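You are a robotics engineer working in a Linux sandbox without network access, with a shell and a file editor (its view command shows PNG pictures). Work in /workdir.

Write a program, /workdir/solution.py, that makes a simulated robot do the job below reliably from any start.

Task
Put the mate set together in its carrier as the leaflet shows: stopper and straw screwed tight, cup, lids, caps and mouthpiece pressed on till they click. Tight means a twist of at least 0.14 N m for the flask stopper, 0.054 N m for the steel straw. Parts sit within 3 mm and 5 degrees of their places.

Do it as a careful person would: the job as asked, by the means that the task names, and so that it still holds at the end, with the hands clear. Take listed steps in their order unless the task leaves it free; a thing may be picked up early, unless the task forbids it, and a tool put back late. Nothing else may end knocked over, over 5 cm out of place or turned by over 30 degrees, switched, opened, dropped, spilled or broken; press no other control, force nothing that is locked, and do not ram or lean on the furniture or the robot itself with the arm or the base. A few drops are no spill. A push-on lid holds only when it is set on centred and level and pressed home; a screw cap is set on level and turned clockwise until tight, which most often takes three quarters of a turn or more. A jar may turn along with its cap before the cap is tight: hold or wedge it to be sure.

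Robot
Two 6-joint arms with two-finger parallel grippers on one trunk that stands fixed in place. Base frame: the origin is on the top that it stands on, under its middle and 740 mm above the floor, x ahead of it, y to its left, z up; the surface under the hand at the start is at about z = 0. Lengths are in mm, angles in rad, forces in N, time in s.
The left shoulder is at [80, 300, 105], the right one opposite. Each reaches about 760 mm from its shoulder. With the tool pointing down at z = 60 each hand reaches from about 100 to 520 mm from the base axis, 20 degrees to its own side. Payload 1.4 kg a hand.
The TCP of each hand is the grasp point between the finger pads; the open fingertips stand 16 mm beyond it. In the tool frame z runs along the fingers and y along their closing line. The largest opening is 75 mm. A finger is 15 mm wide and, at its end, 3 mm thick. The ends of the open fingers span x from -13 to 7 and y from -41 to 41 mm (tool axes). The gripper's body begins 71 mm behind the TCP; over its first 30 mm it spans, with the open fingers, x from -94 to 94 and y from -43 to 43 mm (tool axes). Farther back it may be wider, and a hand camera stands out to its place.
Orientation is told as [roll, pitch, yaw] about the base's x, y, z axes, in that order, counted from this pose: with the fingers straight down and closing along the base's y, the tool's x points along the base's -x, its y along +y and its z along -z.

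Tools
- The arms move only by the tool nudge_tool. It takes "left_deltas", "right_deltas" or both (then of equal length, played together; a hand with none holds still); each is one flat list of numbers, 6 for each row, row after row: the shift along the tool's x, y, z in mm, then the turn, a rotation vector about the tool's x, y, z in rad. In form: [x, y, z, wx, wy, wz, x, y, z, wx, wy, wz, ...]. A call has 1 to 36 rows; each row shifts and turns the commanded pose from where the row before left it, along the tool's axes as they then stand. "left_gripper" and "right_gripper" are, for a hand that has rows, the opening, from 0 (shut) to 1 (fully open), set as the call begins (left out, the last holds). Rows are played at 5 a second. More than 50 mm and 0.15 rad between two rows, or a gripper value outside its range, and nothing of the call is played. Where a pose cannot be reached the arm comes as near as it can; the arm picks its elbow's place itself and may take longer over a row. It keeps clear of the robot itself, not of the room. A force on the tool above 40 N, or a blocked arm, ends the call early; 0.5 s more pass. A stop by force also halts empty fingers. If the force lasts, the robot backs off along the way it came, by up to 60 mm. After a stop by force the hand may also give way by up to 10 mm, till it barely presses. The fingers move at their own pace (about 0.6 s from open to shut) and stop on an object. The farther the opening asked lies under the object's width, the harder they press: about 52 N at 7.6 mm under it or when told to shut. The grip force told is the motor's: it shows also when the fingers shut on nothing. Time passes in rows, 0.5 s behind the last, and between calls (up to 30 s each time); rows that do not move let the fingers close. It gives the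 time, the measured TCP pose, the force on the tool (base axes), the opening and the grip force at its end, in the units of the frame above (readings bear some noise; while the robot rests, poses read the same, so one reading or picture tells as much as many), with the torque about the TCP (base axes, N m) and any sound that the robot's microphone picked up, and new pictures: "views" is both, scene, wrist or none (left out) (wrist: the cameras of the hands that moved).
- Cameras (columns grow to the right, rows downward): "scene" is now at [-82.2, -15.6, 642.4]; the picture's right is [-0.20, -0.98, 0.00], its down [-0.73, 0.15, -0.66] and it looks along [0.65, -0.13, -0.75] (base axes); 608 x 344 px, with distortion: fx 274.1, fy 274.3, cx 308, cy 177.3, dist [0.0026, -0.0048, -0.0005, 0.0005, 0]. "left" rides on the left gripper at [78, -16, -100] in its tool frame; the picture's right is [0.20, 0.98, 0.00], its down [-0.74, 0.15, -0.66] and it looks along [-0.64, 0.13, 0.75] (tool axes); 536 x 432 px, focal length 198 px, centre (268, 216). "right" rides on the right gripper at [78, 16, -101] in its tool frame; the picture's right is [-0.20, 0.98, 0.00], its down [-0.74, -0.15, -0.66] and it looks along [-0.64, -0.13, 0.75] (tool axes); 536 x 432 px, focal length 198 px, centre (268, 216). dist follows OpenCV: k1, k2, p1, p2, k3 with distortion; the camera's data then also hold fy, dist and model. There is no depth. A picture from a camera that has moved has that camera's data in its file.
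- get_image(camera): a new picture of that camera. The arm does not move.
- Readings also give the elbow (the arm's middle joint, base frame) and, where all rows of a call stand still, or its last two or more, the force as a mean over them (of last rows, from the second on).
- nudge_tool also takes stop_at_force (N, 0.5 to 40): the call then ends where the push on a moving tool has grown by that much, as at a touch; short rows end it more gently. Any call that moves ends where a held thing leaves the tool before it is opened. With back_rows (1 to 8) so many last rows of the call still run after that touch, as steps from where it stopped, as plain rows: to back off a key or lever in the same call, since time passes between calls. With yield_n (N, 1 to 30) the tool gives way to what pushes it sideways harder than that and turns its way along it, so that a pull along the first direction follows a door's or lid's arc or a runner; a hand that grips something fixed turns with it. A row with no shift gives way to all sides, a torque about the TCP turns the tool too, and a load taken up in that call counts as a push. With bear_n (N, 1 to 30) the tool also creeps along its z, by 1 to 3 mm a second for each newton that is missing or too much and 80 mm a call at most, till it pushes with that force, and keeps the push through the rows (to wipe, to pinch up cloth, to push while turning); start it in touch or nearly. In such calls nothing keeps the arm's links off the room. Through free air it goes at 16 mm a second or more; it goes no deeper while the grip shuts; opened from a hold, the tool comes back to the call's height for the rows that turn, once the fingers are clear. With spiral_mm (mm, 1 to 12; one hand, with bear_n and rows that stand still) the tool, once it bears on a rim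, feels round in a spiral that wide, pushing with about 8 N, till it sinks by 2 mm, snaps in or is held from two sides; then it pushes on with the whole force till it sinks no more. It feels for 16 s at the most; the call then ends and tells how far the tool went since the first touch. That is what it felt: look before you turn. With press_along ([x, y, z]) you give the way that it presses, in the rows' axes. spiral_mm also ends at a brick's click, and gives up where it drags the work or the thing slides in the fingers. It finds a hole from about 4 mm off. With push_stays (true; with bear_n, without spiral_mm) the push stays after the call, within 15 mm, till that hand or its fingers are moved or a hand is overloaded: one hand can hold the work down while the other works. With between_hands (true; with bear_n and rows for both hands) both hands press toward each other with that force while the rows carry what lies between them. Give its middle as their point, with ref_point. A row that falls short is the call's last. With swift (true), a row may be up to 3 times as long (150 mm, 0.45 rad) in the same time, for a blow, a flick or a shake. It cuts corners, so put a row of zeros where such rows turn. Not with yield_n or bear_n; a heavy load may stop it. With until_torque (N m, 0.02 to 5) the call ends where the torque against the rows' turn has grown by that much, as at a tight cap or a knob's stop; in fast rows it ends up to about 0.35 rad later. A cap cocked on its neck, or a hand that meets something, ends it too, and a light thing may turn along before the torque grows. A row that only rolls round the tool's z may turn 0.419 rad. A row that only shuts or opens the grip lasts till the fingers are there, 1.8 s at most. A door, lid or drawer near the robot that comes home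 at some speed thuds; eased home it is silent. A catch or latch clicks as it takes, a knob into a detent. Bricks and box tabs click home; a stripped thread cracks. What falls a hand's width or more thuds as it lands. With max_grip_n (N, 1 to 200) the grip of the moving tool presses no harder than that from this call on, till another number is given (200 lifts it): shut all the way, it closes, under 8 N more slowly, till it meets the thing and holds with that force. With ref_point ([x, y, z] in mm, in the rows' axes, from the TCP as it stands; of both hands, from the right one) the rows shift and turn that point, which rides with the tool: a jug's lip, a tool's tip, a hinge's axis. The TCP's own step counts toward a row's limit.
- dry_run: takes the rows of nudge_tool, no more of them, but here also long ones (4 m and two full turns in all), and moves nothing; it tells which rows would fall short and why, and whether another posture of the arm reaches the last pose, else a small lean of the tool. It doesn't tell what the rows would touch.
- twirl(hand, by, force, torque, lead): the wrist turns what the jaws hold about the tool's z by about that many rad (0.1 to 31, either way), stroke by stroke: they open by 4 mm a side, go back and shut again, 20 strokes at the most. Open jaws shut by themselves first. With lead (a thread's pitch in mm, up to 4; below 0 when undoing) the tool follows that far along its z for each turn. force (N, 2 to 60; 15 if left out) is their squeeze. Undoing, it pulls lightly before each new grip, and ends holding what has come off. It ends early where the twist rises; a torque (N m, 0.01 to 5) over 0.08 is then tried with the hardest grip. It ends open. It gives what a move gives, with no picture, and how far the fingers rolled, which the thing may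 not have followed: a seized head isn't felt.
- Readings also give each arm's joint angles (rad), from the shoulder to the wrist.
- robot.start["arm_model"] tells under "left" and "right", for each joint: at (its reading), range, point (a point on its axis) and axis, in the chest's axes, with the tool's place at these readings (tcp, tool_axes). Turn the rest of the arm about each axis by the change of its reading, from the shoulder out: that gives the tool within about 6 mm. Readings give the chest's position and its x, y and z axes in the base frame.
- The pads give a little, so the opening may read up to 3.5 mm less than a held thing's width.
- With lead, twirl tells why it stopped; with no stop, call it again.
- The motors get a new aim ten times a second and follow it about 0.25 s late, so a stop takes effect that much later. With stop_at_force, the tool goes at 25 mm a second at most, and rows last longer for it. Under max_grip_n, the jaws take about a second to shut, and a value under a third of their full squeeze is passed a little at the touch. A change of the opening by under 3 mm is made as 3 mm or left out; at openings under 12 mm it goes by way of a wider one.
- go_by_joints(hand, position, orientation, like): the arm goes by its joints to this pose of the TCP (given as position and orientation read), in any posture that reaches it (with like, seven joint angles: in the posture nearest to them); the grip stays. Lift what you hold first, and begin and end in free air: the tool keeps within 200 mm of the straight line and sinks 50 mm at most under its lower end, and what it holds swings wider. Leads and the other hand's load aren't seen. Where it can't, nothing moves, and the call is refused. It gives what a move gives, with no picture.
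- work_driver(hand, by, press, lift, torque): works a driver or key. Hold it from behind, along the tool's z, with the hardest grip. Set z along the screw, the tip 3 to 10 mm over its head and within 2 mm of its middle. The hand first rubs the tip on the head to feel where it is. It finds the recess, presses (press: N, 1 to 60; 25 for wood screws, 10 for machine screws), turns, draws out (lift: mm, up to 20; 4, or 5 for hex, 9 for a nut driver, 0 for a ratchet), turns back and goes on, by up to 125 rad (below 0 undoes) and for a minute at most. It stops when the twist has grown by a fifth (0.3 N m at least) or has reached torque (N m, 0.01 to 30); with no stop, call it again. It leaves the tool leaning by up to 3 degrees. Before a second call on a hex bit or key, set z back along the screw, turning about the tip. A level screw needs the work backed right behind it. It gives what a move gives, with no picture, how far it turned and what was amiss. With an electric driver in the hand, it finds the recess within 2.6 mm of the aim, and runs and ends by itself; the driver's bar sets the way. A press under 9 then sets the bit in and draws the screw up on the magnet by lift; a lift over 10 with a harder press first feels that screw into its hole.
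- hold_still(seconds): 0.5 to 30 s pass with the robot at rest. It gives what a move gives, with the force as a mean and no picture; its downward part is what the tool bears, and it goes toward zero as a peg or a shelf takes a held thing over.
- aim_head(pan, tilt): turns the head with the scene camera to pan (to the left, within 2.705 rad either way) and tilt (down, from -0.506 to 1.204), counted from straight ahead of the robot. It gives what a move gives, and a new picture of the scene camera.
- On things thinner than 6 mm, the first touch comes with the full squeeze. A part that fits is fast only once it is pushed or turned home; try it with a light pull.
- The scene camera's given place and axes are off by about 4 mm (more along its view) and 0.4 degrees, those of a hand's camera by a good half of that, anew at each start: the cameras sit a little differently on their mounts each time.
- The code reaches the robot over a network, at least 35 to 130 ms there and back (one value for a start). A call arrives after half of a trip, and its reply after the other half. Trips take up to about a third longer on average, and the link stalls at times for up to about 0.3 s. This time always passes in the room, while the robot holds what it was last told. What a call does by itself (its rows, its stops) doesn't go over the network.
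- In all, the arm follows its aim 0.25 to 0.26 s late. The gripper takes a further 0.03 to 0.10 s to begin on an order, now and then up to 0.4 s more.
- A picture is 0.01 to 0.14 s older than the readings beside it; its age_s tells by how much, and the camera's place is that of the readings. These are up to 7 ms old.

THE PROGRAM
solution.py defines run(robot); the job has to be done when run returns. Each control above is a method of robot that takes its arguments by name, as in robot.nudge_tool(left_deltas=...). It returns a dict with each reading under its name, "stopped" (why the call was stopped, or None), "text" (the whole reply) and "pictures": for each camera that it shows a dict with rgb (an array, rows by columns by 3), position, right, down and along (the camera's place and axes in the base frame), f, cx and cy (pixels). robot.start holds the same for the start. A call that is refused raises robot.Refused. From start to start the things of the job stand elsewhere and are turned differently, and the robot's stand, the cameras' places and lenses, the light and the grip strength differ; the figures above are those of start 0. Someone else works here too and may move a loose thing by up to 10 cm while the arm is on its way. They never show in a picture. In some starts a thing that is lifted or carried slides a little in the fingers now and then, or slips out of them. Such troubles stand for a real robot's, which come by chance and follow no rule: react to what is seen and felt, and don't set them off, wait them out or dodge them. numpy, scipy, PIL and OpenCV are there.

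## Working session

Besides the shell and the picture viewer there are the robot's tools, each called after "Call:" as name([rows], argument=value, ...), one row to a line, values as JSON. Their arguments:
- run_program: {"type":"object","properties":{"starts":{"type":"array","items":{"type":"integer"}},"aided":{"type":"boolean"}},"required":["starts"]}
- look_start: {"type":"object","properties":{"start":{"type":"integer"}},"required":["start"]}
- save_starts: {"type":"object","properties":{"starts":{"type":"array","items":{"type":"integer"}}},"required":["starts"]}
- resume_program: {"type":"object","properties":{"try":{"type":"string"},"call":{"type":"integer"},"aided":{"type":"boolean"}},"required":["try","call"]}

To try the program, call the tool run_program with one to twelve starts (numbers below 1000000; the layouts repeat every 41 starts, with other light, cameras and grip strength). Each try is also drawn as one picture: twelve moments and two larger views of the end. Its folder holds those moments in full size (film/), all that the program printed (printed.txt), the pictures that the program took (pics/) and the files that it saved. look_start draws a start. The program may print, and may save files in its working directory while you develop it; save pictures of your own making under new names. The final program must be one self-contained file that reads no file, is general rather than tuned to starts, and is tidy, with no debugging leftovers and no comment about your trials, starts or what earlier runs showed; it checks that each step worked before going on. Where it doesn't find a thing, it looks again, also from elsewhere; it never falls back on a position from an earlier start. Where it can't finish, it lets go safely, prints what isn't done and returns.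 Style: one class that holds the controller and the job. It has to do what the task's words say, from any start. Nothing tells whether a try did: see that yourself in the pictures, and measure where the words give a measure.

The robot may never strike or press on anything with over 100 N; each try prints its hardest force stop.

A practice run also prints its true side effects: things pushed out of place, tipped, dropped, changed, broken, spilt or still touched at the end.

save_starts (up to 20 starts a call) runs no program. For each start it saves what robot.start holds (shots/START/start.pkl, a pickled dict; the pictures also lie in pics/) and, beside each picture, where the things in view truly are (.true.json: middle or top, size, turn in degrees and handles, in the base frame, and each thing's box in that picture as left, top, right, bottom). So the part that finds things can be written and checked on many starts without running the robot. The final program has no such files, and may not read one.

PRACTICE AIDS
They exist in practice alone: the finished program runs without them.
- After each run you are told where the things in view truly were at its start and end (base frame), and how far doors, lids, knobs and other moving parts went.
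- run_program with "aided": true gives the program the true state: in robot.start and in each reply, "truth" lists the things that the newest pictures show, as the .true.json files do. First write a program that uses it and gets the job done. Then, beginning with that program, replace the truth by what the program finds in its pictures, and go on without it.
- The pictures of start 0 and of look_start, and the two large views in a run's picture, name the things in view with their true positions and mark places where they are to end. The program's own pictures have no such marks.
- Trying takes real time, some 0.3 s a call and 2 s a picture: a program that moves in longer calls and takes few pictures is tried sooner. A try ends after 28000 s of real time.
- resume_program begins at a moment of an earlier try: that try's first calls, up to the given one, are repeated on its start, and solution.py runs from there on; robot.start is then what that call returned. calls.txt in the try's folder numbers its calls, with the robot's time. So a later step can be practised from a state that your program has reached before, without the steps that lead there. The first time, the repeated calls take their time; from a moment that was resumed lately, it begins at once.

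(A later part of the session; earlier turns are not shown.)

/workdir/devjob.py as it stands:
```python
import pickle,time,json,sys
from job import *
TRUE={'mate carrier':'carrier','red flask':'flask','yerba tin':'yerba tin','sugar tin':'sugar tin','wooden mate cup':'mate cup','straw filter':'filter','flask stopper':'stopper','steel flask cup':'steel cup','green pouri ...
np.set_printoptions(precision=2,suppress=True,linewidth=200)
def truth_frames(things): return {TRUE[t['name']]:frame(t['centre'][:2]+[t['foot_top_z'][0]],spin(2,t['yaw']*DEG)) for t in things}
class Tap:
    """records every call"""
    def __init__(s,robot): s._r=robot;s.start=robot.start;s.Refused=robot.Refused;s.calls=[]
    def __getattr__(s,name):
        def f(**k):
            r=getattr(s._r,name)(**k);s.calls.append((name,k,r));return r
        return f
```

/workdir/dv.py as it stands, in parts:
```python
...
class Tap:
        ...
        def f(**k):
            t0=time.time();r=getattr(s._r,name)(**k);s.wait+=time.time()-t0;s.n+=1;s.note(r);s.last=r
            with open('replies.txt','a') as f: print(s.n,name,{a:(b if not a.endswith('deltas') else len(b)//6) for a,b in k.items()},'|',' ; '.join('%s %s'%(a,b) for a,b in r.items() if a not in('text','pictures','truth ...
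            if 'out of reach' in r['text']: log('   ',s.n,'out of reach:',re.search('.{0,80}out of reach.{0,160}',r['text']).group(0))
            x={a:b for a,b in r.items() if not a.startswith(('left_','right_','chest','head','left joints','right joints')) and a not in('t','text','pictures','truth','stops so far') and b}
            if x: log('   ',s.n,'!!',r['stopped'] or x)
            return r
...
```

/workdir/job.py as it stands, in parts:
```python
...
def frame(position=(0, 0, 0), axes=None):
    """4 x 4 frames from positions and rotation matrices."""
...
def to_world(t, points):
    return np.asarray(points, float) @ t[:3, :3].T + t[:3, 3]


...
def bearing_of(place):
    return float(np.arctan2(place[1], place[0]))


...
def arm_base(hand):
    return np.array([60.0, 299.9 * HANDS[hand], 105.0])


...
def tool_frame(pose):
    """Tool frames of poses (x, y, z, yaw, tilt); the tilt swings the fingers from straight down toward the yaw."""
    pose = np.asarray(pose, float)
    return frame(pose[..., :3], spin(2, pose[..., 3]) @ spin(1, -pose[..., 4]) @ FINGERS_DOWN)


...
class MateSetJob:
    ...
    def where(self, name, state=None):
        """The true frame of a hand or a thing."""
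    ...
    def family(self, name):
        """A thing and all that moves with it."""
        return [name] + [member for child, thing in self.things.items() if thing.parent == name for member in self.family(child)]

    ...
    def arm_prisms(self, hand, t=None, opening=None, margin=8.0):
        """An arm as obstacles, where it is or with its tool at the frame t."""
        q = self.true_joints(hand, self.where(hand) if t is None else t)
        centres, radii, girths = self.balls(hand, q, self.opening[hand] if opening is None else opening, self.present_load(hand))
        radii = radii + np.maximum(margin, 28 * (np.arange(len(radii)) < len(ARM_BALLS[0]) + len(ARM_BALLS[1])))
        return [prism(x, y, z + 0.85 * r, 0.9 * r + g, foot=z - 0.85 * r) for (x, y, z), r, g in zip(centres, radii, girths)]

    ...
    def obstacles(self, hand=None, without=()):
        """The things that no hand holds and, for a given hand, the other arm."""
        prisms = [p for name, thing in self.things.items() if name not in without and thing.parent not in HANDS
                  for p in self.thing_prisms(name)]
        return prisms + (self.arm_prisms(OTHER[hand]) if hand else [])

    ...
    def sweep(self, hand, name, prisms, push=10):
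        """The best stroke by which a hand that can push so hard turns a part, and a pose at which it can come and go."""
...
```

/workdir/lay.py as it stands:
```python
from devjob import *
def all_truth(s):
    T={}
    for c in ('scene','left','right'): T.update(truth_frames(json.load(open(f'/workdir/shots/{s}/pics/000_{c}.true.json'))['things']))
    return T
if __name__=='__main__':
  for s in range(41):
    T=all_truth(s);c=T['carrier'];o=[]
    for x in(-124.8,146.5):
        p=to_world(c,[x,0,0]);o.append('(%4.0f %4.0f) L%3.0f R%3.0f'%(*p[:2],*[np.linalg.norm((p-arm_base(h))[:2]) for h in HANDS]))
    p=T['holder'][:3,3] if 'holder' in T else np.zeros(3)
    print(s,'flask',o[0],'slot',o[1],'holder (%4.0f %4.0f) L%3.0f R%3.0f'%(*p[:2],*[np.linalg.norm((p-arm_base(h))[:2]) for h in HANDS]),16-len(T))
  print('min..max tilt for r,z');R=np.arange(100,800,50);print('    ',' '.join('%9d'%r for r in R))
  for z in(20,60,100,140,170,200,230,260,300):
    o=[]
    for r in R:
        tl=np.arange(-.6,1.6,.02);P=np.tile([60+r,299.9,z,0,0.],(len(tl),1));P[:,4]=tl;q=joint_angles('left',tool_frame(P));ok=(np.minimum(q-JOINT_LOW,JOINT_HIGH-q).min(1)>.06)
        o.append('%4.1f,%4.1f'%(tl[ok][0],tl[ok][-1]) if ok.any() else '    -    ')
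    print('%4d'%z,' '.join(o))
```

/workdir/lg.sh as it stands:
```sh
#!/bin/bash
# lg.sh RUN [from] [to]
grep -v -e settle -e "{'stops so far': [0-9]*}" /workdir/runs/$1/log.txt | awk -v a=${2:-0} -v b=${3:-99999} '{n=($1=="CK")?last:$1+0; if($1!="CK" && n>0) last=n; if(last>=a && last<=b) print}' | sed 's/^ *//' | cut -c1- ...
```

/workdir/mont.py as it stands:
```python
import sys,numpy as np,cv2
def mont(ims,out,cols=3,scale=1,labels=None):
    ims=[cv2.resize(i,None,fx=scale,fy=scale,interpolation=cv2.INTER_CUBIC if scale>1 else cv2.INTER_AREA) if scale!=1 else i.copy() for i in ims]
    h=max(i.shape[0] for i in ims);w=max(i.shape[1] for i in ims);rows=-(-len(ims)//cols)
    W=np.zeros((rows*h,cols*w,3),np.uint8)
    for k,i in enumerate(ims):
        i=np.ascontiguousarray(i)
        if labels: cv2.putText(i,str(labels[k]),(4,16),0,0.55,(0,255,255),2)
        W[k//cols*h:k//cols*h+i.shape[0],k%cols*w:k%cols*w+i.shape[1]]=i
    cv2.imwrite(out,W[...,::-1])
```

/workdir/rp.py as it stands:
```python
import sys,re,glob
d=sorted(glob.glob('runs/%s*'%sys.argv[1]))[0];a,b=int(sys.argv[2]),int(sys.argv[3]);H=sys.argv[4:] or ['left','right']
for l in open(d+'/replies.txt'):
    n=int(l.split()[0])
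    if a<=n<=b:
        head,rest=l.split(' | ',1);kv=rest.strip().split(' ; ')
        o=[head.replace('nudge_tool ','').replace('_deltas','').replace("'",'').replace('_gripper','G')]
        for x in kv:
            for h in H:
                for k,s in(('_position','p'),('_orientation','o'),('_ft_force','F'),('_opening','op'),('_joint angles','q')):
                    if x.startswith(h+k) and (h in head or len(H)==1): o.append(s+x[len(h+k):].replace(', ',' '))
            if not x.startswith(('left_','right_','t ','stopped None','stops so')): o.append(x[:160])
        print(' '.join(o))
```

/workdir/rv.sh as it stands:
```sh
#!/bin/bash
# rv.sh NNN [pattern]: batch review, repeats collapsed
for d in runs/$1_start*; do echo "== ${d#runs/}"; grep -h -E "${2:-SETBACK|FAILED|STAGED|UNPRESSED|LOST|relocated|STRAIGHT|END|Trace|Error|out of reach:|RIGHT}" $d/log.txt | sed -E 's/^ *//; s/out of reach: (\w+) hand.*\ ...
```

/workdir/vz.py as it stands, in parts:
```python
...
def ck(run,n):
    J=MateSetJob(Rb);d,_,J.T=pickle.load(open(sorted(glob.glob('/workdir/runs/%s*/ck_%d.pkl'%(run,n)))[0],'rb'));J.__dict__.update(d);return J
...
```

Call:
run_program(starts=[53,64,77,60,24,9], aided=true)

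```text
start 53: the program ran to its end; ended at 3213 s after 1279 calls; force stops 0; side effects: none; picture: runs/034_start53/film.png
truly, at the start (base frame, mm): mate carrier middle [213.0, -226.0, 37.0], turned 75.0 degrees; red flask middle [424.0, 34.0, 93.0], turned 41.0 degrees; yerba tin middle [259.0, 23.0, 50.0], turned 109.0 degrees; sugar tin middle [370.0, -109.0, 39.0], turned 112.0 degrees; wooden mate cup middle [239.0, -468.0, 44.0], turned 70.0 degrees; straw filter middle [398.0, -171.0, 26.0], turned 120.0 degrees; flask stopper middle [447.0, 265.0, 16.0], turned 23.0 degrees; steel flask cup middle [531.0, 173.0, 27.0], turned 179.0 degrees; green pouring lid middle [415.0, 168.0, 21.0], turned 36.0 degrees; green spout cap middle [349.0, 54.0, 9.0], turned 179.0 degrees; yellow pouring lid middle [474.0, -197.0, 21.0], turned 141.0 degrees; yellow spout cap middle [499.0, -394.0, 9.0], turned -64.0 degrees; steel straw middle [388.0, -492.0, 72.0], turned -96.0 degrees; blue mouthpiece middle [383.0, -542.0, 42.0], turned -96.0 degrees; straw holder middle [388.0, -492.0, 20.0], turned -6.0 degrees
truly, at the end (base frame, mm): mate carrier middle [213.0, -226.0, 37.0], turned 75.0 degrees; red flask middle [183.0, -346.0, 107.0], turned -88.0 degrees; yerba tin middle [201.0, -272.0, 64.0], turned 120.0 degrees; sugar tin middle [220.0, -204.0, 53.0], turned 88.0 degrees; wooden mate cup middle [237.0, -137.0, 58.0], turned 133.0 degrees; straw filter middle [250.0, -85.0, 40.0], turned 75.0 degrees; steel flask cup middle [183.0, -346.0, 198.0], turned 114.0 degrees; green pouring lid middle [201.0, -272.0, 128.0], turned -19.0 degrees; green spout cap middle [201.0, -272.0, 145.0], turned 128.0 degrees; yellow pouring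 lid middle [220.0, -204.0, 106.0], turned 107.0 degrees; yellow spout cap middle [220.0, -204.0, 123.0], turned -19.0 degrees; steel straw middle [250.0, -85.0, 122.0], turned 18.0 degrees; blue mouthpiece middle [250.0, -85.0, 185.0], turned -13.0 degrees
Not done: straw (the straw is not where it was).

start 64: the program ran to its end; ended at 1918 s after 871 calls; force stops 0; side effects: none; picture: runs/034_start64/film.png
truly, at the start (base frame, mm): mate carrier middle [212.0, -311.0, 37.0], turned -86.0 degrees; red flask middle [514.0, -140.0, 93.0], turned 108.0 degrees; yerba tin middle [500.0, 179.0, 50.0], turned 50.0 degrees; sugar tin middle [398.0, -463.0, 39.0], turned -84.0 degrees; wooden mate cup middle [346.0, -225.0, 44.0], turned 99.0 degrees; straw filter middle [548.0, -611.0, 26.0], turned 20.0 degrees; flask stopper middle [344.0, -348.0, 16.0], turned 91.0 degrees; steel flask cup middle [352.0, -117.0, 27.0], turned 69.0 degrees; green pouring lid middle [521.0, 46.0, 21.0], turned -126.0 degrees; green spout cap middle [272.0, -83.0, 9.0], turned 129.0 degrees; yellow pouring lid middle [540.0, -720.0, 21.0], turned -138.0 degrees; yellow spout cap middle [465.0, -558.0, 9.0], turned 47.0 degrees; steel straw middle [479.0, -420.0, 72.0], turned -89.0 degrees; blue mouthpiece middle [480.0, -470.0, 42.0], turned -89.0 degrees; straw holder middle [479.0, -420.0, 20.0], turned 1.0 degrees
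truly, at the end (base frame, mm): mate carrier middle [212.0, -311.0, 37.0], turned -86.0 degrees; red flask middle [202.0, -188.0, 107.0], turned 86.0 degrees; yerba tin middle [209.0, -265.0, 64.0], turned -9.0 degrees; sugar tin middle [213.0, -336.0, 53.0], turned -107.0 degrees; wooden mate cup middle [218.0, -404.0, 58.0], turned -18.0 degrees; straw filter middle [222.0, -457.0, 40.0], turned -88.0 degrees; steel flask cup middle [202.0, -188.0, 198.0], turned 51.0 degrees; green pouring lid middle [209.0, -265.0, 128.0], turned -144.0 degrees; green spout cap middle [209.0, -265.0, 145.0], turned -138.0 degrees; yellow pouring lid middle [213.0, -336.0, 106.0], turned -146.0 degrees; yellow spout cap middle [213.0, -336.0, 123.0], turned 65.0 degrees; steel straw middle [222.0, -457.0, 122.0], turned -110.0 degrees; blue mouthpiece middle [222.0, -457.0, 185.0], turned -112.0 degrees
The mate set is put together.

start 77: the program ran to its end; ended at 1848 s after 814 calls; force stops 0; side effects: none; picture: runs/034_start77/film.png
truly, at the start (base frame, mm): mate carrier middle [165.0, 38.0, 37.0], turned 93.0 degrees; red flask middle [129.0, 390.0, 93.0], turned -27.0 degrees; yerba tin middle [513.0, 620.0, 50.0], turned 66.0 degrees; sugar tin middle [449.0, -336.0, 39.0], turned -127.0 degrees; wooden mate cup middle [409.0, 186.0, 44.0], turned -94.0 degrees; straw filter middle [477.0, -24.0, 26.0], turned 126.0 degrees; flask stopper middle [299.0, 98.0, 16.0], turned 81.0 degrees; steel flask cup middle [308.0, 674.0, 27.0], turned 23.0 degrees; green pouring lid middle [351.0, 347.0, 21.0], turned 115.0 degrees; green spout cap middle [459.0, 373.0, 9.0], turned -3.0 degrees; yellow pouring lid middle [450.0, -191.0, 21.0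], turned -79.0 degrees; yellow spout cap middle [391.0, 67.0, 9.0], turned 123.0 degrees; steel straw middle [340.0, -121.0, 72.0], turned -111.0 degrees; blue mouthpiece middle [322.0, -167.0, 42.0], turned -111.0 degrees; straw holder middle [340.0, -121.0, 20.0], turned -21.0 degrees; leaflet middle [617.0, 164.0, 133.0], turned -91.0 degrees
truly, at the end (base frame, mm): mate carrier middle [165.0, 38.0, 37.0], turned 93.0 degrees; red flask middle [171.0, -87.0, 107.0], turned -174.0 degrees; yerba tin middle [167.0, -8.0, 64.0], turned -53.0 degrees; sugar tin middle [164.0, 62.0, 53.0], turned -48.0 degrees; wooden mate cup middle [159.0, 130.0, 58.0], turned -174.0 degrees; straw filter middle [156.0, 184.0, 40.0], turned 93.0 degrees; steel flask cup middle [171.0, -87.0, 198.0], turned -108.0 degrees; green pouring lid middle [167.0, -8.0, 128.0], turned 35.0 degrees; green spout cap middle [167.0, -8.0, 145.0], turned -82.0 degrees; yellow pouring lid middle [164.0, 62.0, 106.0], turned -20.0 degrees; yellow spout cap middle [164.0, 62.0, 123.0], turned 92.0 degrees; steel straw middle [156.0, 184.0, 122.0], turned -43.0 degrees; blue mouthpiece middle [156.0, 184.0, 185.0], turned -63.0 degrees
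The mate set is put together.

start 60: the program ran to its end; ended at 2020 s after 883 calls; force stops 0; side effects: none; picture: runs/034_start60/film.png
truly, at the start (base frame, mm): mate carrier middle [217.0, -138.0, 37.0], turned 88.0 degrees; red flask middle [559.0, 242.0, 93.0], turned -133.0 degrees; yerba tin middle [447.0, 207.0, 50.0], turned -111.0 degrees; sugar tin middle [216.0, -449.0, 39.0], turned 128.0 degrees; wooden mate cup middle [607.0, -403.0, 44.0], turned 41.0 degrees; straw filter middle [450.0, -120.0, 26.0], turned 111.0 degrees; flask stopper middle [219.0, 346.0, 16.0], turned 38.0 degrees; steel flask cup middle [363.0, 108.0, 27.0], turned -145.0 degrees; green pouring lid middle [243.0, 245.0, 21.0], turned -145.0 degrees; green spout cap middle [519.0, -111.0, 9.0], turned 0.0 degrees; yellow pouring lid middle [626.0, -527.0, 21.0], turned 156.0 degrees; yellow spout cap middle [368.0, -426.0, 9.0], turned 60.0 degrees; steel straw middle [469.0, -334.0, 72.0], turned -83.0 degrees; blue mouthpiece middle [476.0, -384.0, 42.0], turned -83.0 degrees; straw holder middle [469.0, -334.0, 20.0], turned 7.0 degrees
truly, at the end (base frame, mm): mate carrier middle [217.0, -138.0, 37.0], turned 88.0 degrees; red flask middle [212.0, -261.0, 107.0], turned 159.0 degrees; yerba tin middle [215.0, -183.0, 64.0], turned -169.0 degrees; sugar tin middle [218.0, -114.0, 53.0], turned -139.0 degrees; wooden mate cup middle [220.0, -46.0, 58.0], turned 85.0 degrees; straw filter middle [221.0, 8.0, 40.0], turned 86.0 degrees; steel flask cup middle [212.0, -261.0, 198.0], turned 151.0 degrees; green pouring lid middle [215.0, -183.0, 128.0], turned 136.0 degrees; green spout cap middle [215.0, -183.0, 145.0], turned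 -29.0 degrees; yellow pouring lid middle [218.0, -114.0, 106.0], turned -121.0 degrees; yellow spout cap middle [218.0, -114.0, 123.0], turned 130.0 degrees; steel straw middle [221.0, 8.0, 122.0], turned 16.0 degrees; blue mouthpiece middle [221.0, 8.0, 185.0], turned -9.0 degrees
The mate set is put together.

start 24: the program ran to its end; ended at 368 s after 159 calls; force stops 0; side effects: none; picture: runs/034_start24/film.png
truly, at the start (base frame, mm): mate carrier middle [261.0, -81.0, 37.0], turned 99.0 degrees; red flask middle [610.0, 137.0, 31.0], turned -112.0 degrees; yerba tin middle [418.0, 61.0, 50.0], turned 92.0 degrees; sugar tin middle [209.0, -522.0, 39.0], turned 43.0 degrees; wooden mate cup middle [418.0, -491.0, 44.0], turned -170.0 degrees; straw filter middle [518.0, -463.0, 26.0], turned -177.0 degrees; flask stopper middle [376.0, 197.0, 16.0], turned 121.0 degrees; steel flask cup middle [464.0, -143.0, 27.0], turned -73.0 degrees; green pouring lid middle [495.0, -44.0, 21.0], turned -16.0 degrees; green spout cap middle [401.0, -61.0, 9.0], turned -173.0 degrees; yellow pouring lid middle [544.0, -578.0, 21.0], turned 136.0 degrees; yellow spout cap middle [346.0, -312.0, 9.0], turned -80.0 degrees; steel straw middle [468.0, -326.0, 72.0], turned -110.0 degrees; blue mouthpiece middle [451.0, -373.0, 42.0], turned -110.0 degrees; straw holder middle [468.0, -326.0, 20.0], turned -20.0 degrees
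truly, at the end (base frame, mm): mate carrier middle [261.0, -81.0, 37.0], turned 99.0 degrees; red flask middle [610.0, 137.0, 31.0], turned -112.0 degrees; yerba tin middle [269.0, -127.0, 64.0], turned 62.0 degrees; sugar tin middle [258.0, -58.0, 53.0], turned 149.0 degrees; wooden mate cup middle [418.0, -491.0, 44.0], turned -170.0 degrees; straw filter middle [518.0, -463.0, 26.0], turned -177.0 degrees; flask stopper middle [376.0, 197.0, 16.0], turned 121.0 degrees; steel flask cup middle [464.0, -143.0, 27.0], turned -73.0 degrees; green pouring lid middle [495.0, -44.0, 21.0], turned -16.0 degrees; green spout cap middle [401.0, -61.0, 9.0], turned -173.0 degrees; yellow pouring lid middle [544.0, -578.0, 21.0], turned 136.0 degrees; yellow spout cap middle [346.0, -312.0, 9.0], turned -80.0 degrees; steel straw middle [468.0, -326.0, 72.0], turned -110.0 degrees; blue mouthpiece middle [451.0, -373.0, 42.0], turned -110.0 degrees
Not done: flask, filter, mate cup, straw, stopper, yellow lid, green lid, steel cup, mouthpiece, yellow cap, green cap (no way to bring the flask to its place).

start 9: the program ran to its end; ended at 614 s after 253 calls; force stops 0; side effects: none; picture: runs/034_start9/film.png
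truly, at the start (base frame, mm): mate carrier middle [279.0, -69.0, 37.0], turned 4.0 degrees; red flask middle [533.0, 65.0, 93.0], turned -115.0 degrees; yerba tin middle [408.0, 236.0, 50.0], turned -62.0 degrees; wooden mate cup middle [636.0, -511.0, 44.0], turned 38.0 degrees; straw filter middle [263.0, -274.0, 26.0], turned -156.0 degrees; flask stopper middle [371.0, -259.0, 16.0], turned -10.0 degrees; steel flask cup middle [311.0, 64.0, 27.0], turned -27.0 degrees; green pouring lid middle [196.0, 320.0, 21.0], turned 100.0 degrees; green spout cap middle [593.0, 181.0, 9.0], turned 29.0 degrees; yellow pouring lid middle [160.0, -226.0, 21.0], turned -145.0 degrees; yellow spout cap middle [393.0, -321.0, 9.0], turned -71.0 degrees; steel straw middle [365.0, -495.0, 72.0], turned -91.0 degrees; blue mouthpiece middle [364.0, -545.0, 42.0], turned -91.0 degrees; leaflet middle [615.0, -228.0, 133.0], turned -90.0 degrees; straw holder middle [365.0, -495.0, 20.0], turned -1.0 degrees
truly, at the end (base frame, mm): mate carrier middle [279.0, -69.0, 37.0], turned 4.0 degrees; red flask middle [154.0, -79.0, 107.0], turned -165.0 degrees; yerba tin middle [233.0, -73.0, 64.0], turned -105.0 degrees; sugar tin middle [302.0, -68.0, 53.0], turned 111.0 degrees; wooden mate cup middle [602.0, -438.0, 31.0], turned 84.0 degrees; straw filter middle [425.0, -59.0, 40.0], turned -175.0 degrees; flask stopper middle [371.0, -259.0, 16.0], turned -10.0 degrees; steel flask cup middle [311.0, 64.0, 27.0], turned -27.0 degrees; green pouring lid middle [196.0, 320.0, 21.0], turned 100.0 degrees; green spout cap middle [593.0, 181.0, 9.0], turned 29.0 degrees; yellow pouring lid middle [160.0, -226.0, 21.0], turned -145.0 degrees; yellow spout cap middle [393.0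, -321.0, 9.0], turned -71.0 degrees; steel straw middle [365.0, -495.0, 72.0], turned -91.0 degrees; blue mouthpiece middle [364.0, -545.0, 42.0], turned -91.0 degrees
Not done: mate cup, straw, stopper, yellow lid, green lid, steel cup, mouthpiece, yellow cap, green cap (no way to bring the mate cup to its place).
```

```bash
cd /workdir; ./rv.sh 034
```

```text
== 034_start24
27 relocated flask by 42 flask yaw -112 z -13 tilt 92 xy [610.0, 137.0] [568.  126.4]
83 relocated flask by 45 flask yaw -112 z -13 tilt 92 xy [610.0, 137.0] [563.6 171.6]
83 SETBACK yerba tin : a thing was moved | flask:58 mate cup:7 filter:7 yellow lid:8 straw:6 mouthpiece:7 holder:7 leaflet:7
141 relocated flask by 16 flask yaw -112 z -13 tilt 92 xy [610.0, 137.0] [575.6 160.4]
141 relocated flask by 34 flask yaw -112 z -13 tilt 92 xy [610.0, 137.0] [542.7  167.56]
141 SETBACK flask : no way to bring the flask to its place | flask:20 mate cup:7 filter:7 yellow lid:8 straw:6 mouthpiece:6 holder
144 SETBACK flask : no way to bring the flask to its place | flask:24 mate cup:7 filter:7 yellow lid:9 straw:7 mouthpiece:7 holder
END flask:24 mate cup:7 filter:7 yellow lid:9 straw:7 mouthpiece:7 holder:7 leaflet:7 | left ['flask', 'filter', 'mate cup', 'stra
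(+4 repeats)
== 034_start53
61 STAGED yellow cap
387 SETBACK straw : the fingers missed the straw | straw:13
409 SETBACK straw : the straw is not where it was | straw:9
465 SETBACK straw : the straw is not where it was | straw:9
708 SETBACK stopper : the fingers missed the stopper | straw:7
733 SETBACK stopper : the fingers missed the stopper | straw:7
END  | left ['straw'] | 
(+4 repeats)
== 034_start60
630 OOR right the arm would meet the robot's body
634 OOR right the arm would meet the robot's body
635 UNPRESSED yellow lid push 11
END  | left [] | 
== 034_start64
63 STAGED yellow lid
383 SETBACK stopper : the stopper is not where it was | carrier:6 sugar tin:6 mate cup:6 filter:6 stopper:86 steel cup:7 green lid
387 relocated stopper by 82 stopper yaw 90 z 0 tilt 0 xy [294.0, -283.0] [ 293.05 -288.84]
END holder:6 leaflet:8 | left [] | 
== 034_start77
72 SETBACK yerba tin : no way to bring the yerba tin to its place | yerba tin:7 steel cup:10
75 SETBACK yerba tin : no way to bring the yerba tin to its place | yerba tin:7 steel cup:10
220 SETBACK mate cup : the mate cup is not where it was | mate cup:57
224 relocated mate cup by 61 mate cup yaw -89 z 0 tilt 0 xy [388.0, 244.0] [388.25 248.62]
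END leaflet:6 | left [] | 
(+1 repeats)
== 034_start9
227 SETBACK mate cup : the right hand was stopped on its way | mate cup:105
228 relocated mate cup by 0 mate cup yaw -158 z -16 tilt 81 xy [624.0, -423.0] [ 573.08 -486.52]
238 relocated mate cup by 64 mate cup yaw 84 z -9 tilt 81 xy [602.0, -438.0] [ 636.39 -475.68]
238 SETBACK mate cup : no way to bring the mate cup to its place | mate cup:9
241 SETBACK mate cup : no way to bring the mate cup to its place | 
END  | left ['mate cup', 'straw', 'stopper', 'yellow lid', 'green lid', 'steel cup', 'mouthpiece', 'yellow cap', 'green cap'] | ma
(+3 repeats)
```

```bash
cd /workdir && W=150 ./lg.sh 034_start53 290 412 | grep -v "^CK" | head -60; ./lg.sh 034_start9 205 240 | cut -c1-170
```

```text
295 picked F[-1. -0. -0.] T[0.02 0.   0.03] op 14.0 g 32 straw yaw -96 z 43 tilt 1 xy [387.0, -491.0] pinch [ 0.3  0.1 74.4]
308 straw lined up 2 cams off [-0.5  0.2 10.5] lean 0.2 true [0. 0.] dz 10.8 tilt 0
311 straw lowered F[-1. -0.  2.] T[-0.01 -0.01  0.  ] op 14.0 g 31 off [-0.9  0.1  2.5] lean 0.3 true [0. 0.] dz 2.8 tilt 0
312 straw delivered off [-0.4 -0.2  2.7] lean 0.5 true [0. 0.] dz 2.8 tilt 0
313 stroke 1.2 push 3 F[3. 2. 5.] T[0.03 0.09 0.07] op 14.0 g 31 z 146.8
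335 stroke 2.0 push 3 F[1. 1. 4.] T[0.04 0.04 0.05] op 14.0 g 32 z 145.7
340 stroke 2.0 push 3 F[-0.  2.  4.] T[-0.01  0.06  0.05] op 13.8 g 33 z 145.2
346 stroke 2.0 push 3 F[0. 2. 2.] T[-0.01  0.03  0.03] op 13.8 g 33 z 144.6
351 stroke 2.0 push 3 F[-1. -1.  2.] T[ 0.04  0.08 -0.02] op 13.8 g 34 z 144.5
356 stroke 2.0 push 3 F[0. 1. 2.] T[0.02 0.11 0.05] op 13.8 g 34 z 143.3
362 stroke 2.0 push 3 F[1. 2. 3.] T[0.08 0.12 0.06] op 13.8 g 32 z 142.8
367 stroke 2.0 push 3 F[-0.  2.  2.] T[0.04 0.13 0.06] op 13.8 g 32 z 141.9
372 stroke 2.0 push 3 F[-2.  1.  2.] T[0.1  0.14 0.03] op 13.8 g 32 z 141.0
378 stroke 2.0 push 3 F[0. 0. 2.] T[0.05 0.09 0.08] op 13.8 g 33 z 140.7
383 stroke 2.0 push 3 F[0. 2. 2.] T[0.02 0.01 0.16] op 13.8 g 32 z 138.9
387 SETBACK straw : the fingers missed the straw | straw:13 | missed {'straw'}
390 ASSEMBLE straw
395 SEARCH straw straw yaw 18 z 58 tilt 6 xy [255.0, -94.0]
401 identify straw 3 views [(0, 90, 11), (-1, 90, -114), (-2, 90, -100)] lost straw yaw 18 z 58 tilt 6 xy [255.0, -94.0]
407 found straw straw:9
409 SETBACK straw : the straw is not where it was | straw:9 | missed {'straw'}
411 ASSEMBLE straw
207 filter DONE off [ 0.  -0.2 -0.1] lean 0.5 true [-0. -0.] dz 0.0 tilt 0
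CK filter call 207 473s wait 406 cpu 48 t 511 rss 317
207 ASSEMBLE mate cup
208 plan right merit 10.7 [ 627.58 -514.7    54.97    0.25    1.  ] [256.44 171.46  54.94   1.18   1.  ] None 2.3s
226 picked F[-1. -0. -2.] T[-0.02 -0.01 -0.03] op 56.8 g 36 mate cup yaw 38 z 21 tilt 1 xy [633.0, -509.0] pinch [ 1.   0.4 49.1]
227 !! stopped in row 8 (right hand): the held thing left the tool; the commanded pose is now the measured one
227 SETBACK mate cup : the right hand was stopped on its way | mate cup:105 | missed set()
228 relocated mate cup by 0 mate cup yaw -158 z -16 tilt 81 xy [624.0, -423.0] [ 573.08 -486.52]
CK recover call 229 509s wait 438 cpu 51 t 561 rss 317
229 ASSEMBLE mate cup
233 SEARCH mate cup mate cup yaw 84 z -9 tilt 81 xy [602.0, -438.0]
238 relocated mate cup by 64 mate cup yaw 84 z -9 tilt 81 xy [602.0, -438.0] [ 636.39 -475.68]
238 identify mate cup 2 views [(22, 84, 126), (6, 84, -127), (-12, 84, 91)]  mate cup yaw 84 z -9 tilt 81 xy [602.0, -438.0]
238 found mate cup mate cup:9
238 plan NONE
238 SETBACK mate cup : no way to bring the mate cup to its place | mate cup:9 | missed set()
CK recover call 240 529s wait 454 cpu 56 t 592 rss 340
240 ASSEMBLE mate cup
```

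```bash
cd /workdir && python vz.py 034_start53 364 410 straw 6 70; python rp.py 034_start53 378 389 right | cut -c1-220
```

```text
378 {until_torque: 0.1188, right: 24} p [253.0 -86.9 141.9] o [-0.003 -0.098 -0.183] F [0.4 0.2 1.8] op 13.8 q [0.757 0.106 0.0 1.634 1.347 1.651 0.939]
379 {right: 2} p [253.7 -87.8 142.1] o [0.002 -0.099 -0.189] F [-0.3 2.6 0.6] op 13.8 q [0.754 0.098 0.0 1.641 1.342 1.649 0.941]
380 {rightG: 0.3253333333333333, right: 2} p [255.1 -89.2 141.8] o [-0.005 -0.11 -0.196] F [-0.1 0.3 0.2] op 24.8 q [0.754 0.099 0.0 1.641 1.342 1.663 0.948]
381 {right: 21} p [260.7 -96.5 142.0] o [0.0 -0.103 1.787] F [1.6 0.5 0.4] op 24.8 q [0.867 0.094 0.0 1.646 1.339 1.491 -0.916]
382 {max_grip_n: 35, rightG: 0.0, right: 6} p [256.8 -97.8 142.1] o [0.016 -0.089 1.791] F [-0.5 -1.9 0.5] op 13.8 q [0.874 0.099 0.0 1.641 1.36 1.491 -0.915]
383 {until_torque: 0.1188, right: 24} p [259.0 -88.1 140.1] o [0.002 -0.114 -0.183] F [0.4 1.8 2.0] op 13.8 q [0.747 0.105 0.0 1.641 1.326 1.66 0.927]
384 {right: 2} p [258.9 -88.1 140.3] o [0.002 -0.112 -0.183] F [0.1 1.3 -1.0] op 13.8 q [0.747 0.105 0.0 1.639 1.328 1.66 0.927]
385 {rightG: 0.3253333333333333, right: 2} p [258.6 -89.7 141.7] o [0.0 -0.115 -0.19] F [0.9 -0.3 -0.9] op 24.8 q [0.745 0.099 0.0 1.641 1.333 1.663 0.932]
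386 {right: 21} p [263.4 -86.8 143.3] o [-0.016 -0.14 1.794] F [0.5 2.3 1.5] op 24.6 q [0.869 0.096 0.0 1.635 1.312 1.47 -0.918]
387 {max_grip_n: 35, rightG: 0.0, right: 6} p [260.2 -88.4 143.1] o [-0.002 -0.126 1.793] F [0.0 0.7 1.5] op 0.0 q [0.876 0.103 0.0 1.63 1.33 1.473 -0.913]
388 {left: 2} p [260.2 -88.4 143.1] o [-0.002 -0.126 1.793] F [-0.7 0.8 1.5] op 0.0 q [0.876 0.103 0.0 1.63 1.33 1.473 -0.913]
389 {rightG: 0.21333333333333335, right: 2} p [260.6 -88.3 143.1] o [-0.003 -0.126 1.794] F [-0.6 1.0 -0.7] op 15.9 q [0.874 0.103 0.0 1.63 1.33 1.473 -0.916]
```

View /workdir/v/a.png

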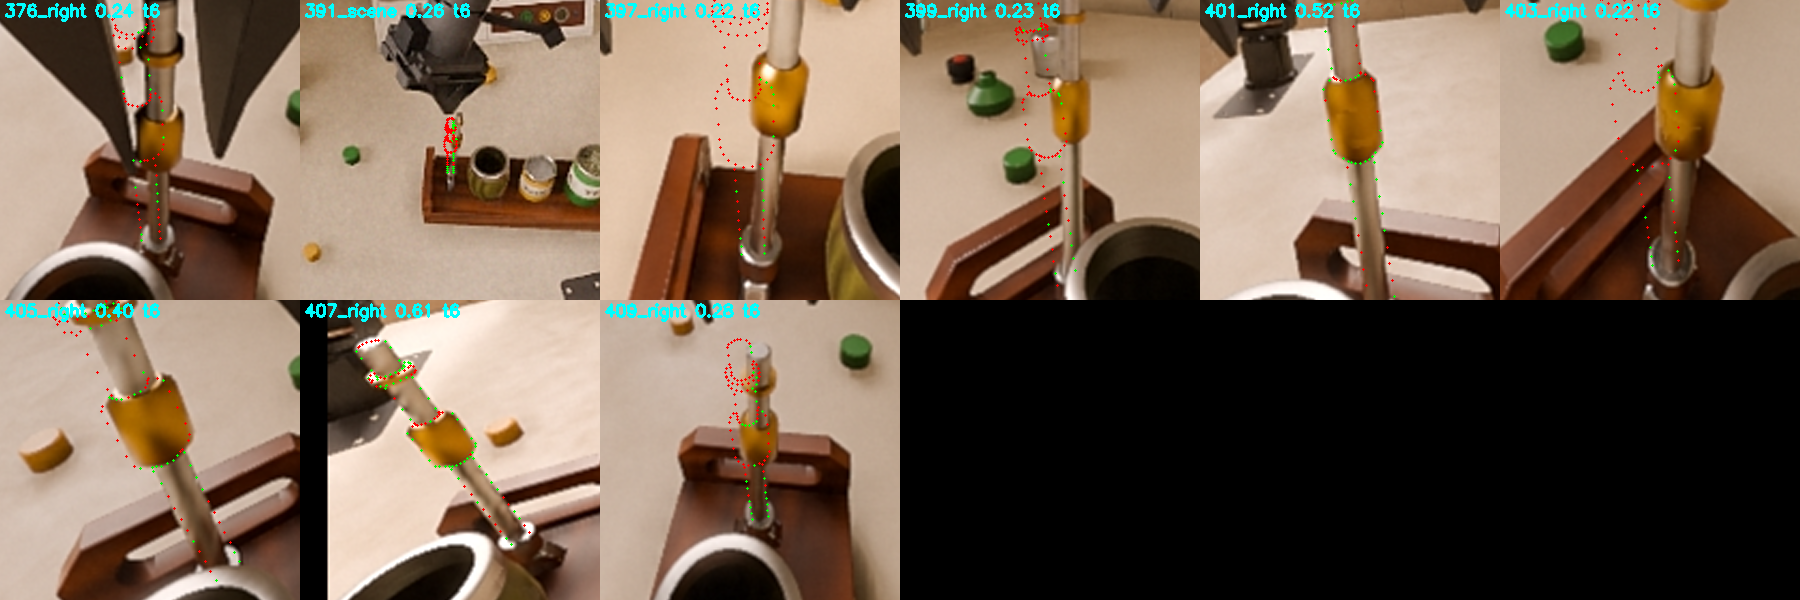

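```bash
cd /workdir && W=130 ./lg.sh 034_start53 600 1100 | grep -E "stopper|stroke" | awk '{printf "%s ", $0; print ""}' | sed -E 's/stroke //; s/push /p/; s/ +/ /g' | awk 'NR<14 || (NR%4==0)' | head -36; python rp.py 034_start53 699 708 left | cut -c1-200
```

```text
603 0.6 p8 F[-1. 4. 5.] T[-0.24 0. 0.04] op 36.7 g 33 z 211.9 
608 0.6 p8 F[-2. 2. 5.] T[-0.12 -0.09 0.09] op 37.0 g 33 z 211.5 
613 0.6 p8 F[-1. 2. 4.] T[-0.19 -0.08 0.08] op 36.7 g 32 z 211.8 
619 0.6 p8 F[-1. 4. 5.] T[-0.22 0. 0.07] op 37.0 g 35 z 212.0 
624 0.6 p8 F[-2. 2. 6.] T[-0.07 -0.05 0.1 ] op 36.7 g 31 z 210.5 
629 0.6 p8 F[-3. 3. 4.] T[-0.08 -0.06 0.05] op 37.0 g 33 z 210.1 
635 0.6 p8 F[-3. 3. 4.] T[-0.24 -0.02 0.06] op 36.7 g 33 z 210.0 
640 0.6 p8 F[-1. 3. 4.] T[-0.25 -0.04 0.09] op 37.0 g 33 z 209.6 
645 0.6 p8 F[-2. 3. 6.] T[-0.08 -0.11 0.07] op 36.7 g 33 z 209.6 
651 0.6 p8 F[-3. 3. 4.] T[-0.15 -0.1 0.08] op 37.0 g 32 z 208.2 
656 0.6 p8 F[-2. 2. 6.] T[-0.19 -0.13 0.08] op 36.7 g 33 z 208.0 
661 0.6 p8 F[-2. 4. 4.] T[-0.22 -0.08 0.11] op 37.0 g 33 z 208.4 
667 0.6 p8 F[-2. 2. 6.] T[-0.08 -0.12 0.12] op 36.5 g 32 z 207.9 
683 0.6 p8 F[-1. 4. 6.] T[-0.2 -0.18 0.06] op 37.0 g 32 z 207.1 
704 0.6 p24 F[-4. 12. -1.] T[-0.13 0.01 -0.05] op 37.0 g 32 z 208.5 
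733 SETBACK stopper : the fingers missed the stopper | straw:7 | missed {'straw'} 
920 ASSEMBLE stopper 
CK stopper call 950 2254s wait 1975 cpu 259 t 2514 rss 330 
699 {until_torque: 0.30800000000000005, left: 13} p [199.6 -332.7 204.4] o [0.084 -1.267 -2.072] F [-3.3 3.0 4.7] op 36.5 q [1.196 0.867 0.0 0.744 0.377 0.827 -0.318]
700 {left: 9} p [199.0 -332.3 208.1] o [0.103 -1.279 -2.1] F [-1.3 0.4 -1.9] op 36.5 q [1.192 0.862 0.0 0.752 0.361 0.813 -0.316]
701 {leftG: 0.632, left: 2} p [198.7 -332.0 208.0] o [0.096 -1.279 -2.093] F [-0.2 1.3 -0.8] op 47.5 q [1.192 0.86 0.0 0.75 0.365 0.813 -0.316]
702 {left: 8} p [195.0 -331.7 205.6] o [0.147 -1.262 -1.55] F [0.7 -2.7 0.2] op 47.5 q [1.354 0.641 0.0 1.159 0.077 1.531 -0.059]
703 {max_grip_n: 35, leftG: 0.0, left: 6} p [194.1 -332.2 205.8] o [0.153 -1.265 -1.555] F [-0.3 -0.1 0.2] op 37.0 q [1.356 0.641 0.0 1.162 0.072 1.534 -0.059]
704 {until_torque: 0.30800000000000005, left: 18} stopped stopped in row 16 (left hand): the torque grew by the amount asked; the commanded pose is now the measured one p [199.7 -333.3 206.2] o [0.084
705 {left: 2} p [199.6 -333.5 207.0] o [0.074 -1.279 -2.052] F [0.0 -0.6 1.2] op 37.0 q [1.196 0.859 0.0 0.759 0.351 0.829 -0.3]
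706 {leftG: 0.632, left: 2} p [199.8 -331.2 203.4] o [0.023 -1.26 -1.995] F [0.2 0.6 0.6] op 47.8 q [1.196 0.86 0.0 0.756 0.379 0.84 -0.298]
707 {left: 8} p [194.0 -330.1 194.7] o [0.124 -1.217 -1.52] F [0.6 -2.8 0.4] op 47.8 q [1.358 0.658 0.0 1.134 0.129 1.543 -0.056]
708 {max_grip_n: 35, leftG: 0.0, left: 6} p [194.3 -330.1 194.8] o [0.129 -1.216 -1.52] F [0.4 -1.2 0.5] op 43.2 q [1.358 0.658 0.0 1.134 0.129 1.546 -0.056]
```

```bash
cd /workdir && python vz.py 034_start24 20 150 flask 4 130; ls runs/034_start24 | head -3
```

```text
calls.txt
cands.txt
ck_128.pkl
```

View /workdir/shots/24/pics/000_scene.png

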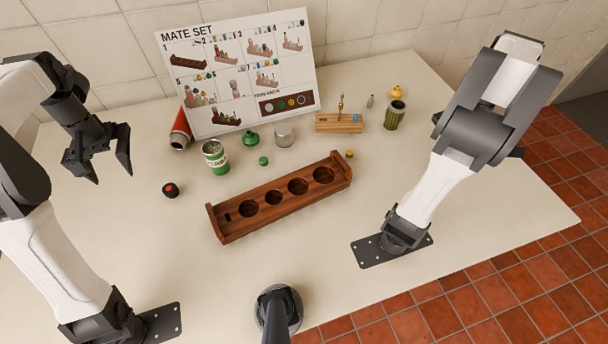

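```bash
cd /workdir && W=130 ./lg.sh 034_start53 685 955 | grep -E "stopper|stroke|!!" | sed -E 's/stroke //; s/push /p/; s/ +/ /g' | cut -c1-110 | head -30; tail -32 runs/034_start53/printed.txt | grep -i -E "flask|stopper|straw|turn" | cut -c1-300; ls runs/034_start53 | grep -v -E "^(s|o)[0-9]|^ck"; sed -n 60,78p src/20_shapes.py
```

```text
688 0.6 p8 F[-2. 3. 4.] T[-0.27 -0.1 0.09] op 36.5 g 32 z 206.6
693 0.6 p8 F[0. 0. 6.] T[-0.13 0.04 0.11] op 37.0 g 33 z 206.9
699 0.6 p8 F[-3. 3. 5.] T[-0.25 -0.03 0.09] op 36.5 g 32 z 206.6
704 !! stopped in row 16 (left hand): the torque grew by the amount asked; the commanded pose is now the measu
704 0.6 p24 F[-4. 12. -1.] T[-0.13 0.01 -0.05] op 37.0 g 32 z 208.5
708 SETBACK stopper : the fingers missed the stopper | straw:7 | missed {'straw'}
711 ASSEMBLE stopper
729 !! stopped in row 12 (left hand): the torque grew by the amount asked; the commanded pose is now the measu
729 0.6 p24 F[-2. 8. 2.] T[ 0.25 0.11 -0.11] op 36.5 g 33 z 211.4
733 SETBACK stopper : the fingers missed the stopper | straw:7 | missed {'straw'}
736 ASSEMBLE stopper
755 !! stopped in row 11 (left hand): the torque grew by the amount asked; the commanded pose is now the measu
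755 0.6 p24 F[-3. 10. 1.] T[ 0.32 0.16 -0.04] op 37.0 g 32 z 210.7
759 SETBACK stopper : the fingers missed the stopper | straw:7 | missed {'straw'}
920 ASSEMBLE stopper
940 !! stopped in row 14 (left hand): the torque grew by the amount asked; the commanded pose is now the measu
940 0.6 p24 F[ 3. -4. 7.] T[ 0.36 0.15 -0.09] op 36.5 g 32 z 209.0
945 !! stopped in row 3 (left hand): the torque grew by the amount asked; the commanded pose is now the measur
945 0.6 p24 F[-2. 10. -2.] T[0.24 0.11 0. ] op 36.5 g 34 z 212.9
950 stopper DONE off [-0.1 0.1 0.9] lean 0.4 true [ 0. -1.] dz 0.8 tilt 0
CK stopper call 950 2254s wait 1975 cpu 259 t 2514 rss 330
Not done: straw (the straw is not where it was).
calls.txt
cands.txt
film
film.png
fits.txt
log.txt
pics
printed.txt
replies.txt
sag.txt
solution.py
def shape(outline=(), blocks=(), stuff="any", marks=(), pitch=9.0, prisms=None, probe=None):
    """A thing made of a turned part, outlined by rows (radius, height, stuff from there on), and of convex blocks."""
    profile = np.array([row[:2] for row in outline], float).reshape(-1, 2)
    samples = list(marks) + [ring_samples(a[:2], b[:2], c[:2], (a[2], b[2]))
                             for a, b, c in zip(outline, outline[1:], outline[2:]) if b[2] != "any" or min(a[0], c[0]) > 0]
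    solids = [planes_of(block) for block in blocks]
    for block in blocks:
        rows = block_samples(block, stuff, pitch)
        for planes in solids:
            for face in (6, 12):
                probes = rows[:, :3] + 0.3 * rows[:, face:face + 3] + rows[:, face + 3:face + 6]
                rows = rows[(probes @ planes[:, :3].T + planes[:, 3]).max(1) > 0]
        samples.append(rows)
    edges = np.concatenate(samples)
    radius, height = np.hypot(edges[:, 0], edges[:, 1]).max(), edges[:, 2].max()
    return SimpleNamespace(profile=profile, stuffs=[row[2] for row in outline[:-1]], blocks=blocks, solids=solids, edges=edges,
                           radius=radius, height=height, probe=probe, prisms=prisms or [prism(0, 0, height, radius)])
```

```bash
cd /workdir && grep -h -E "(stopper|straw) DONE" runs/034_*/log.txt runs/028_*/log.txt runs/025_*/log.txt | sed -E 's/ +/ /g; s/off .*lean/lean/' | awk '{printf "%s %s %s t%s | ", $2, $(NF-3),$(NF-2),$NF}'; echo; cat > /tmp/t.py <<'E'
import sys;sys.path.insert(0,'/workdir')
from vz import *
import glob
print(sorted(int(f.split('_')[-1][:-4]) for f in glob.glob('runs/034_start53/ck_*')))
J=ck('034_start53',710)
for c in (6,0):
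  J.caution=c;name='stopper';hand='right';holder='left'
  t,prisms=J.where('flask'),J.obstacles(without=J.family('flask'))
  outward=bearing_of(t[:3,3]-arm_base(holder))
  poses=np.array([[*to_world(t,[0,0,height]),outward+yaw,tilt] for height in (75,95,115,135) for tilt in np.arange(0.9,1.75,0.1) for yaw in np.arange(-1.8,1.8,.1)])
  room=np.min([J.room(holder,tool_frame(poses)@frame(-back*UP),WIDEST,prisms,enough=12) for back in (0,25,55)],0)
  print(c,(room>4).sum())
  for p in (10,4,0):
    w=J.sweep(hand,name,prisms,p);print(' free',p,w.turn,w.start)
  for k in np.flatnonzero(room>4)[::4]:
    w=J.sweep(hand,name,prisms+J.arm_prisms(holder,tool_frame(poses[k]),WIDEST),3);print('  ',poses[k,2:],room[k].round(),w.turn,w.start)
E
python /tmp/t.py
```

```text
stopper dz 0.8 t0 | straw dz -0.2 t0 | stopper dz -0.2 t0 | straw dz -0.2 t1 | stopper dz -0.2 t0 | straw dz -0.2 t0 | stopper dz -0.2 t0 | straw dz -0.2 t0 | stopper dz -0.2 t0 | straw dz -0.2 t0 | stopper dz -0.2 t0 | straw dz -0.2 t0 | stopper dz -0.2 t0 | straw dz -0.2 t0 | straw dz -0.2 t0 | stopper dz -0.2 t0 | straw dz -0.2 t0 | stopper dz -0.2 t0 | straw dz -0.2 t0 | stopper dz -0.2 t0 | straw dz -0.2 t0 | stopper dz -0.2 t0 | straw dz -0.2 t0 | stopper dz -0.2 t0 | straw dz -0.2 t0 | stopper dz -0.2 t0 | 
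[33, 61, 97, 136, 187, 238, 277, 390, 411, 467, 711, 736, 762, 772, 816, 920, 950, 1000, 1046, 1107, 1194, 1234, 1275, 1279]Traceback (most recent call last):
  File "/tmp/t.py", line 5, in <module>
    J=ck('034_start53',710)
  File "/workdir/vz.py", line 15, in ck
    J=MateSetJob(Rb);d,_,J.T=pickle.load(open(sorted(glob.glob('/workdir/runs/%s*/ck_%d.pkl'%(run,n)))[0],'rb'));J.__dict__.update(d);return J
                                              ~~~~~~~~~~~~~~~~~~~~~~~~~~~~~~~~~~~~~~~~~~~~~~~~~~~~~~~~^^^
IndexError: list index out of range
```

```bash
cd /workdir && sed -i "s/,710)/,711)/; /^print(sorted/d" /tmp/t.py && python /tmp/t.py | cut -c1-110 | head -40
```

```text
6 13
 free 10 0.4 [ 176.4  -343.9   219.62   -0.15    0.7 ]
 free 4 0.4 [ 177.26 -344.03  220.28   -0.15    0.6 ]
 free 0 0.4 [ 177.26 -344.03  220.28   -0.15    0.6 ]
   [149.9   -1.58   1.  ] 12.0 0 None
   [149.9   -1.18   1.  ] 7.0 0 None
   [149.9   -1.58   1.1 ] 10.0 0 None
   [149.9   -1.58   1.3 ] 5.0 0 None
0 23
 free 10 0.4 [ 176.4  -343.9   219.62   -0.15    0.7 ]
 free 4 0.4 [ 178.19 -344.17  220.86   -0.15    0.5 ]
 free 0 0.6000000000000001 [ 176.33 -345.31  219.62    0.05    0.7 ]
   [129.9   -1.78   1.  ] 4.0 0 None
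   [129.9   -1.58   1.4 ] 4.0 0 None
   [149.9   -1.28   1.  ] 9.0 0 None
   [149.9   -1.68   1.1 ] 12.0 0 None
   [149.9   -1.68   1.2 ] 4.0 0 None
   [149.9   -1.58   1.4 ] 4.0 0 None
```

```bash
cd /workdir && grep -n "\.grip\[\|\.grip\b\|pinching(\|top_over_pinch(" src/*.py dv.py mock.py | cut -c1-150; grep -n "^CIRCLE" src/*.py
```

```text
src/22_parts.py:16:def pinching(name, t, yaw, tilt):
src/22_parts.py:18:    poses = np.stack(np.broadcast_arrays(*to_world(t, [0, 0, PARTS[name].grip[0]]), yaw, tilt), -1)
src/22_parts.py:51:def top_over_pinch(name, t):
src/22_parts.py:52:    return outline_of(name, t)[:, 2].max() - to_world(t, PARTS[name].grip[0] * UP)[2]
src/30_state.py:52:        lever[:3, 3:] = np.cross(np.eye(3), PARTS[name].grip[0] * UP)
src/55_plans.py:7:        return pinching(name, t, yaws, tilts[:, None])
src/55_plans.py:11:        return min(PARTS[name].grip[1] + 16, WIDEST)
src/55_plans.py:15:        return max(top_over_pinch(name, self.where(name) if t is None else t) + 21, 35)
src/55_plans.py:40:        sight = lenses + (to_world(t, part.grip[0] * UP) - lenses) * np.linspace(0.1, 0.9, 7)[:, None]
src/55_plans.py:79:        return self.route(leg.hand, start, goal, PARTS[name].grip[1], self.parked_obstacles(leg.hand, [name]), load, 200) is not No
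src/55_plans.py:168:        return frame((to_world(tool_frame(pose[:5]), PINCH * UP) - to_world(t, PARTS[name].grip[0] * UP)) * [1, 1, 0]) @ t
src/60_handling.py:15:        return tool_frame(pinching(name, t, pose[3] + lying(t) * wrapped(bearing_of(t[:3, 2]) - pose[3], np.pi), pose[4]))
src/60_handling.py:22:        clear = frame((top_over_pinch(name, self.where(name)) + 12) * UP)
src/60_handling.py:37:        return -6 < self.opening[hand] - PARTS[name].grip[1] < 2.5
src/60_handling.py:52:        t[:3, 3] -= self.where(hand)[:3, 1] * to_local(self.where(hand), to_world(t, [0, 0, PARTS[name].grip[0]]))[1]
src/60_handling.py:57:        self.grip(name, leg)
src/60_handling.py:158:            if self.room(hand, self.carrying_frame(name, leg, 8), PARTS[name].grip[1], self.obstacles(without=[goal.base])) < 0
src/60_handling.py:219:        self.grip(name, leg)
src/60_handling.py:229:        self.move(hand, tool_frame(pinching(name, self.place_of(name), *pose[3:])), stride=2, rest=3)
src/60_handling.py:301:        self.swing(hand, name, sweep.start, opening=part.grip[1] + 10)
src/60_handling.py:310:            start = tool_frame(pinching(name, axis @ frame(left * UP), *sweep.start[3:]))
src/60_handling.py:318:            self.set_fingers(hand, part.grip[1] + 10)
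mock.py:18:                    p=to_world(s.J.where(h),PINCH*UP);n=min((n for n in PARTS if n in s.J.things),key=lambda n:np.linalg.norm(to_world(s.J.
src/10_geometry.py:19:CIRCLE = np.array([[np.cos(angle), np.sin(angle), 0] for angle in np.arange(12) * np.pi / 6])
```

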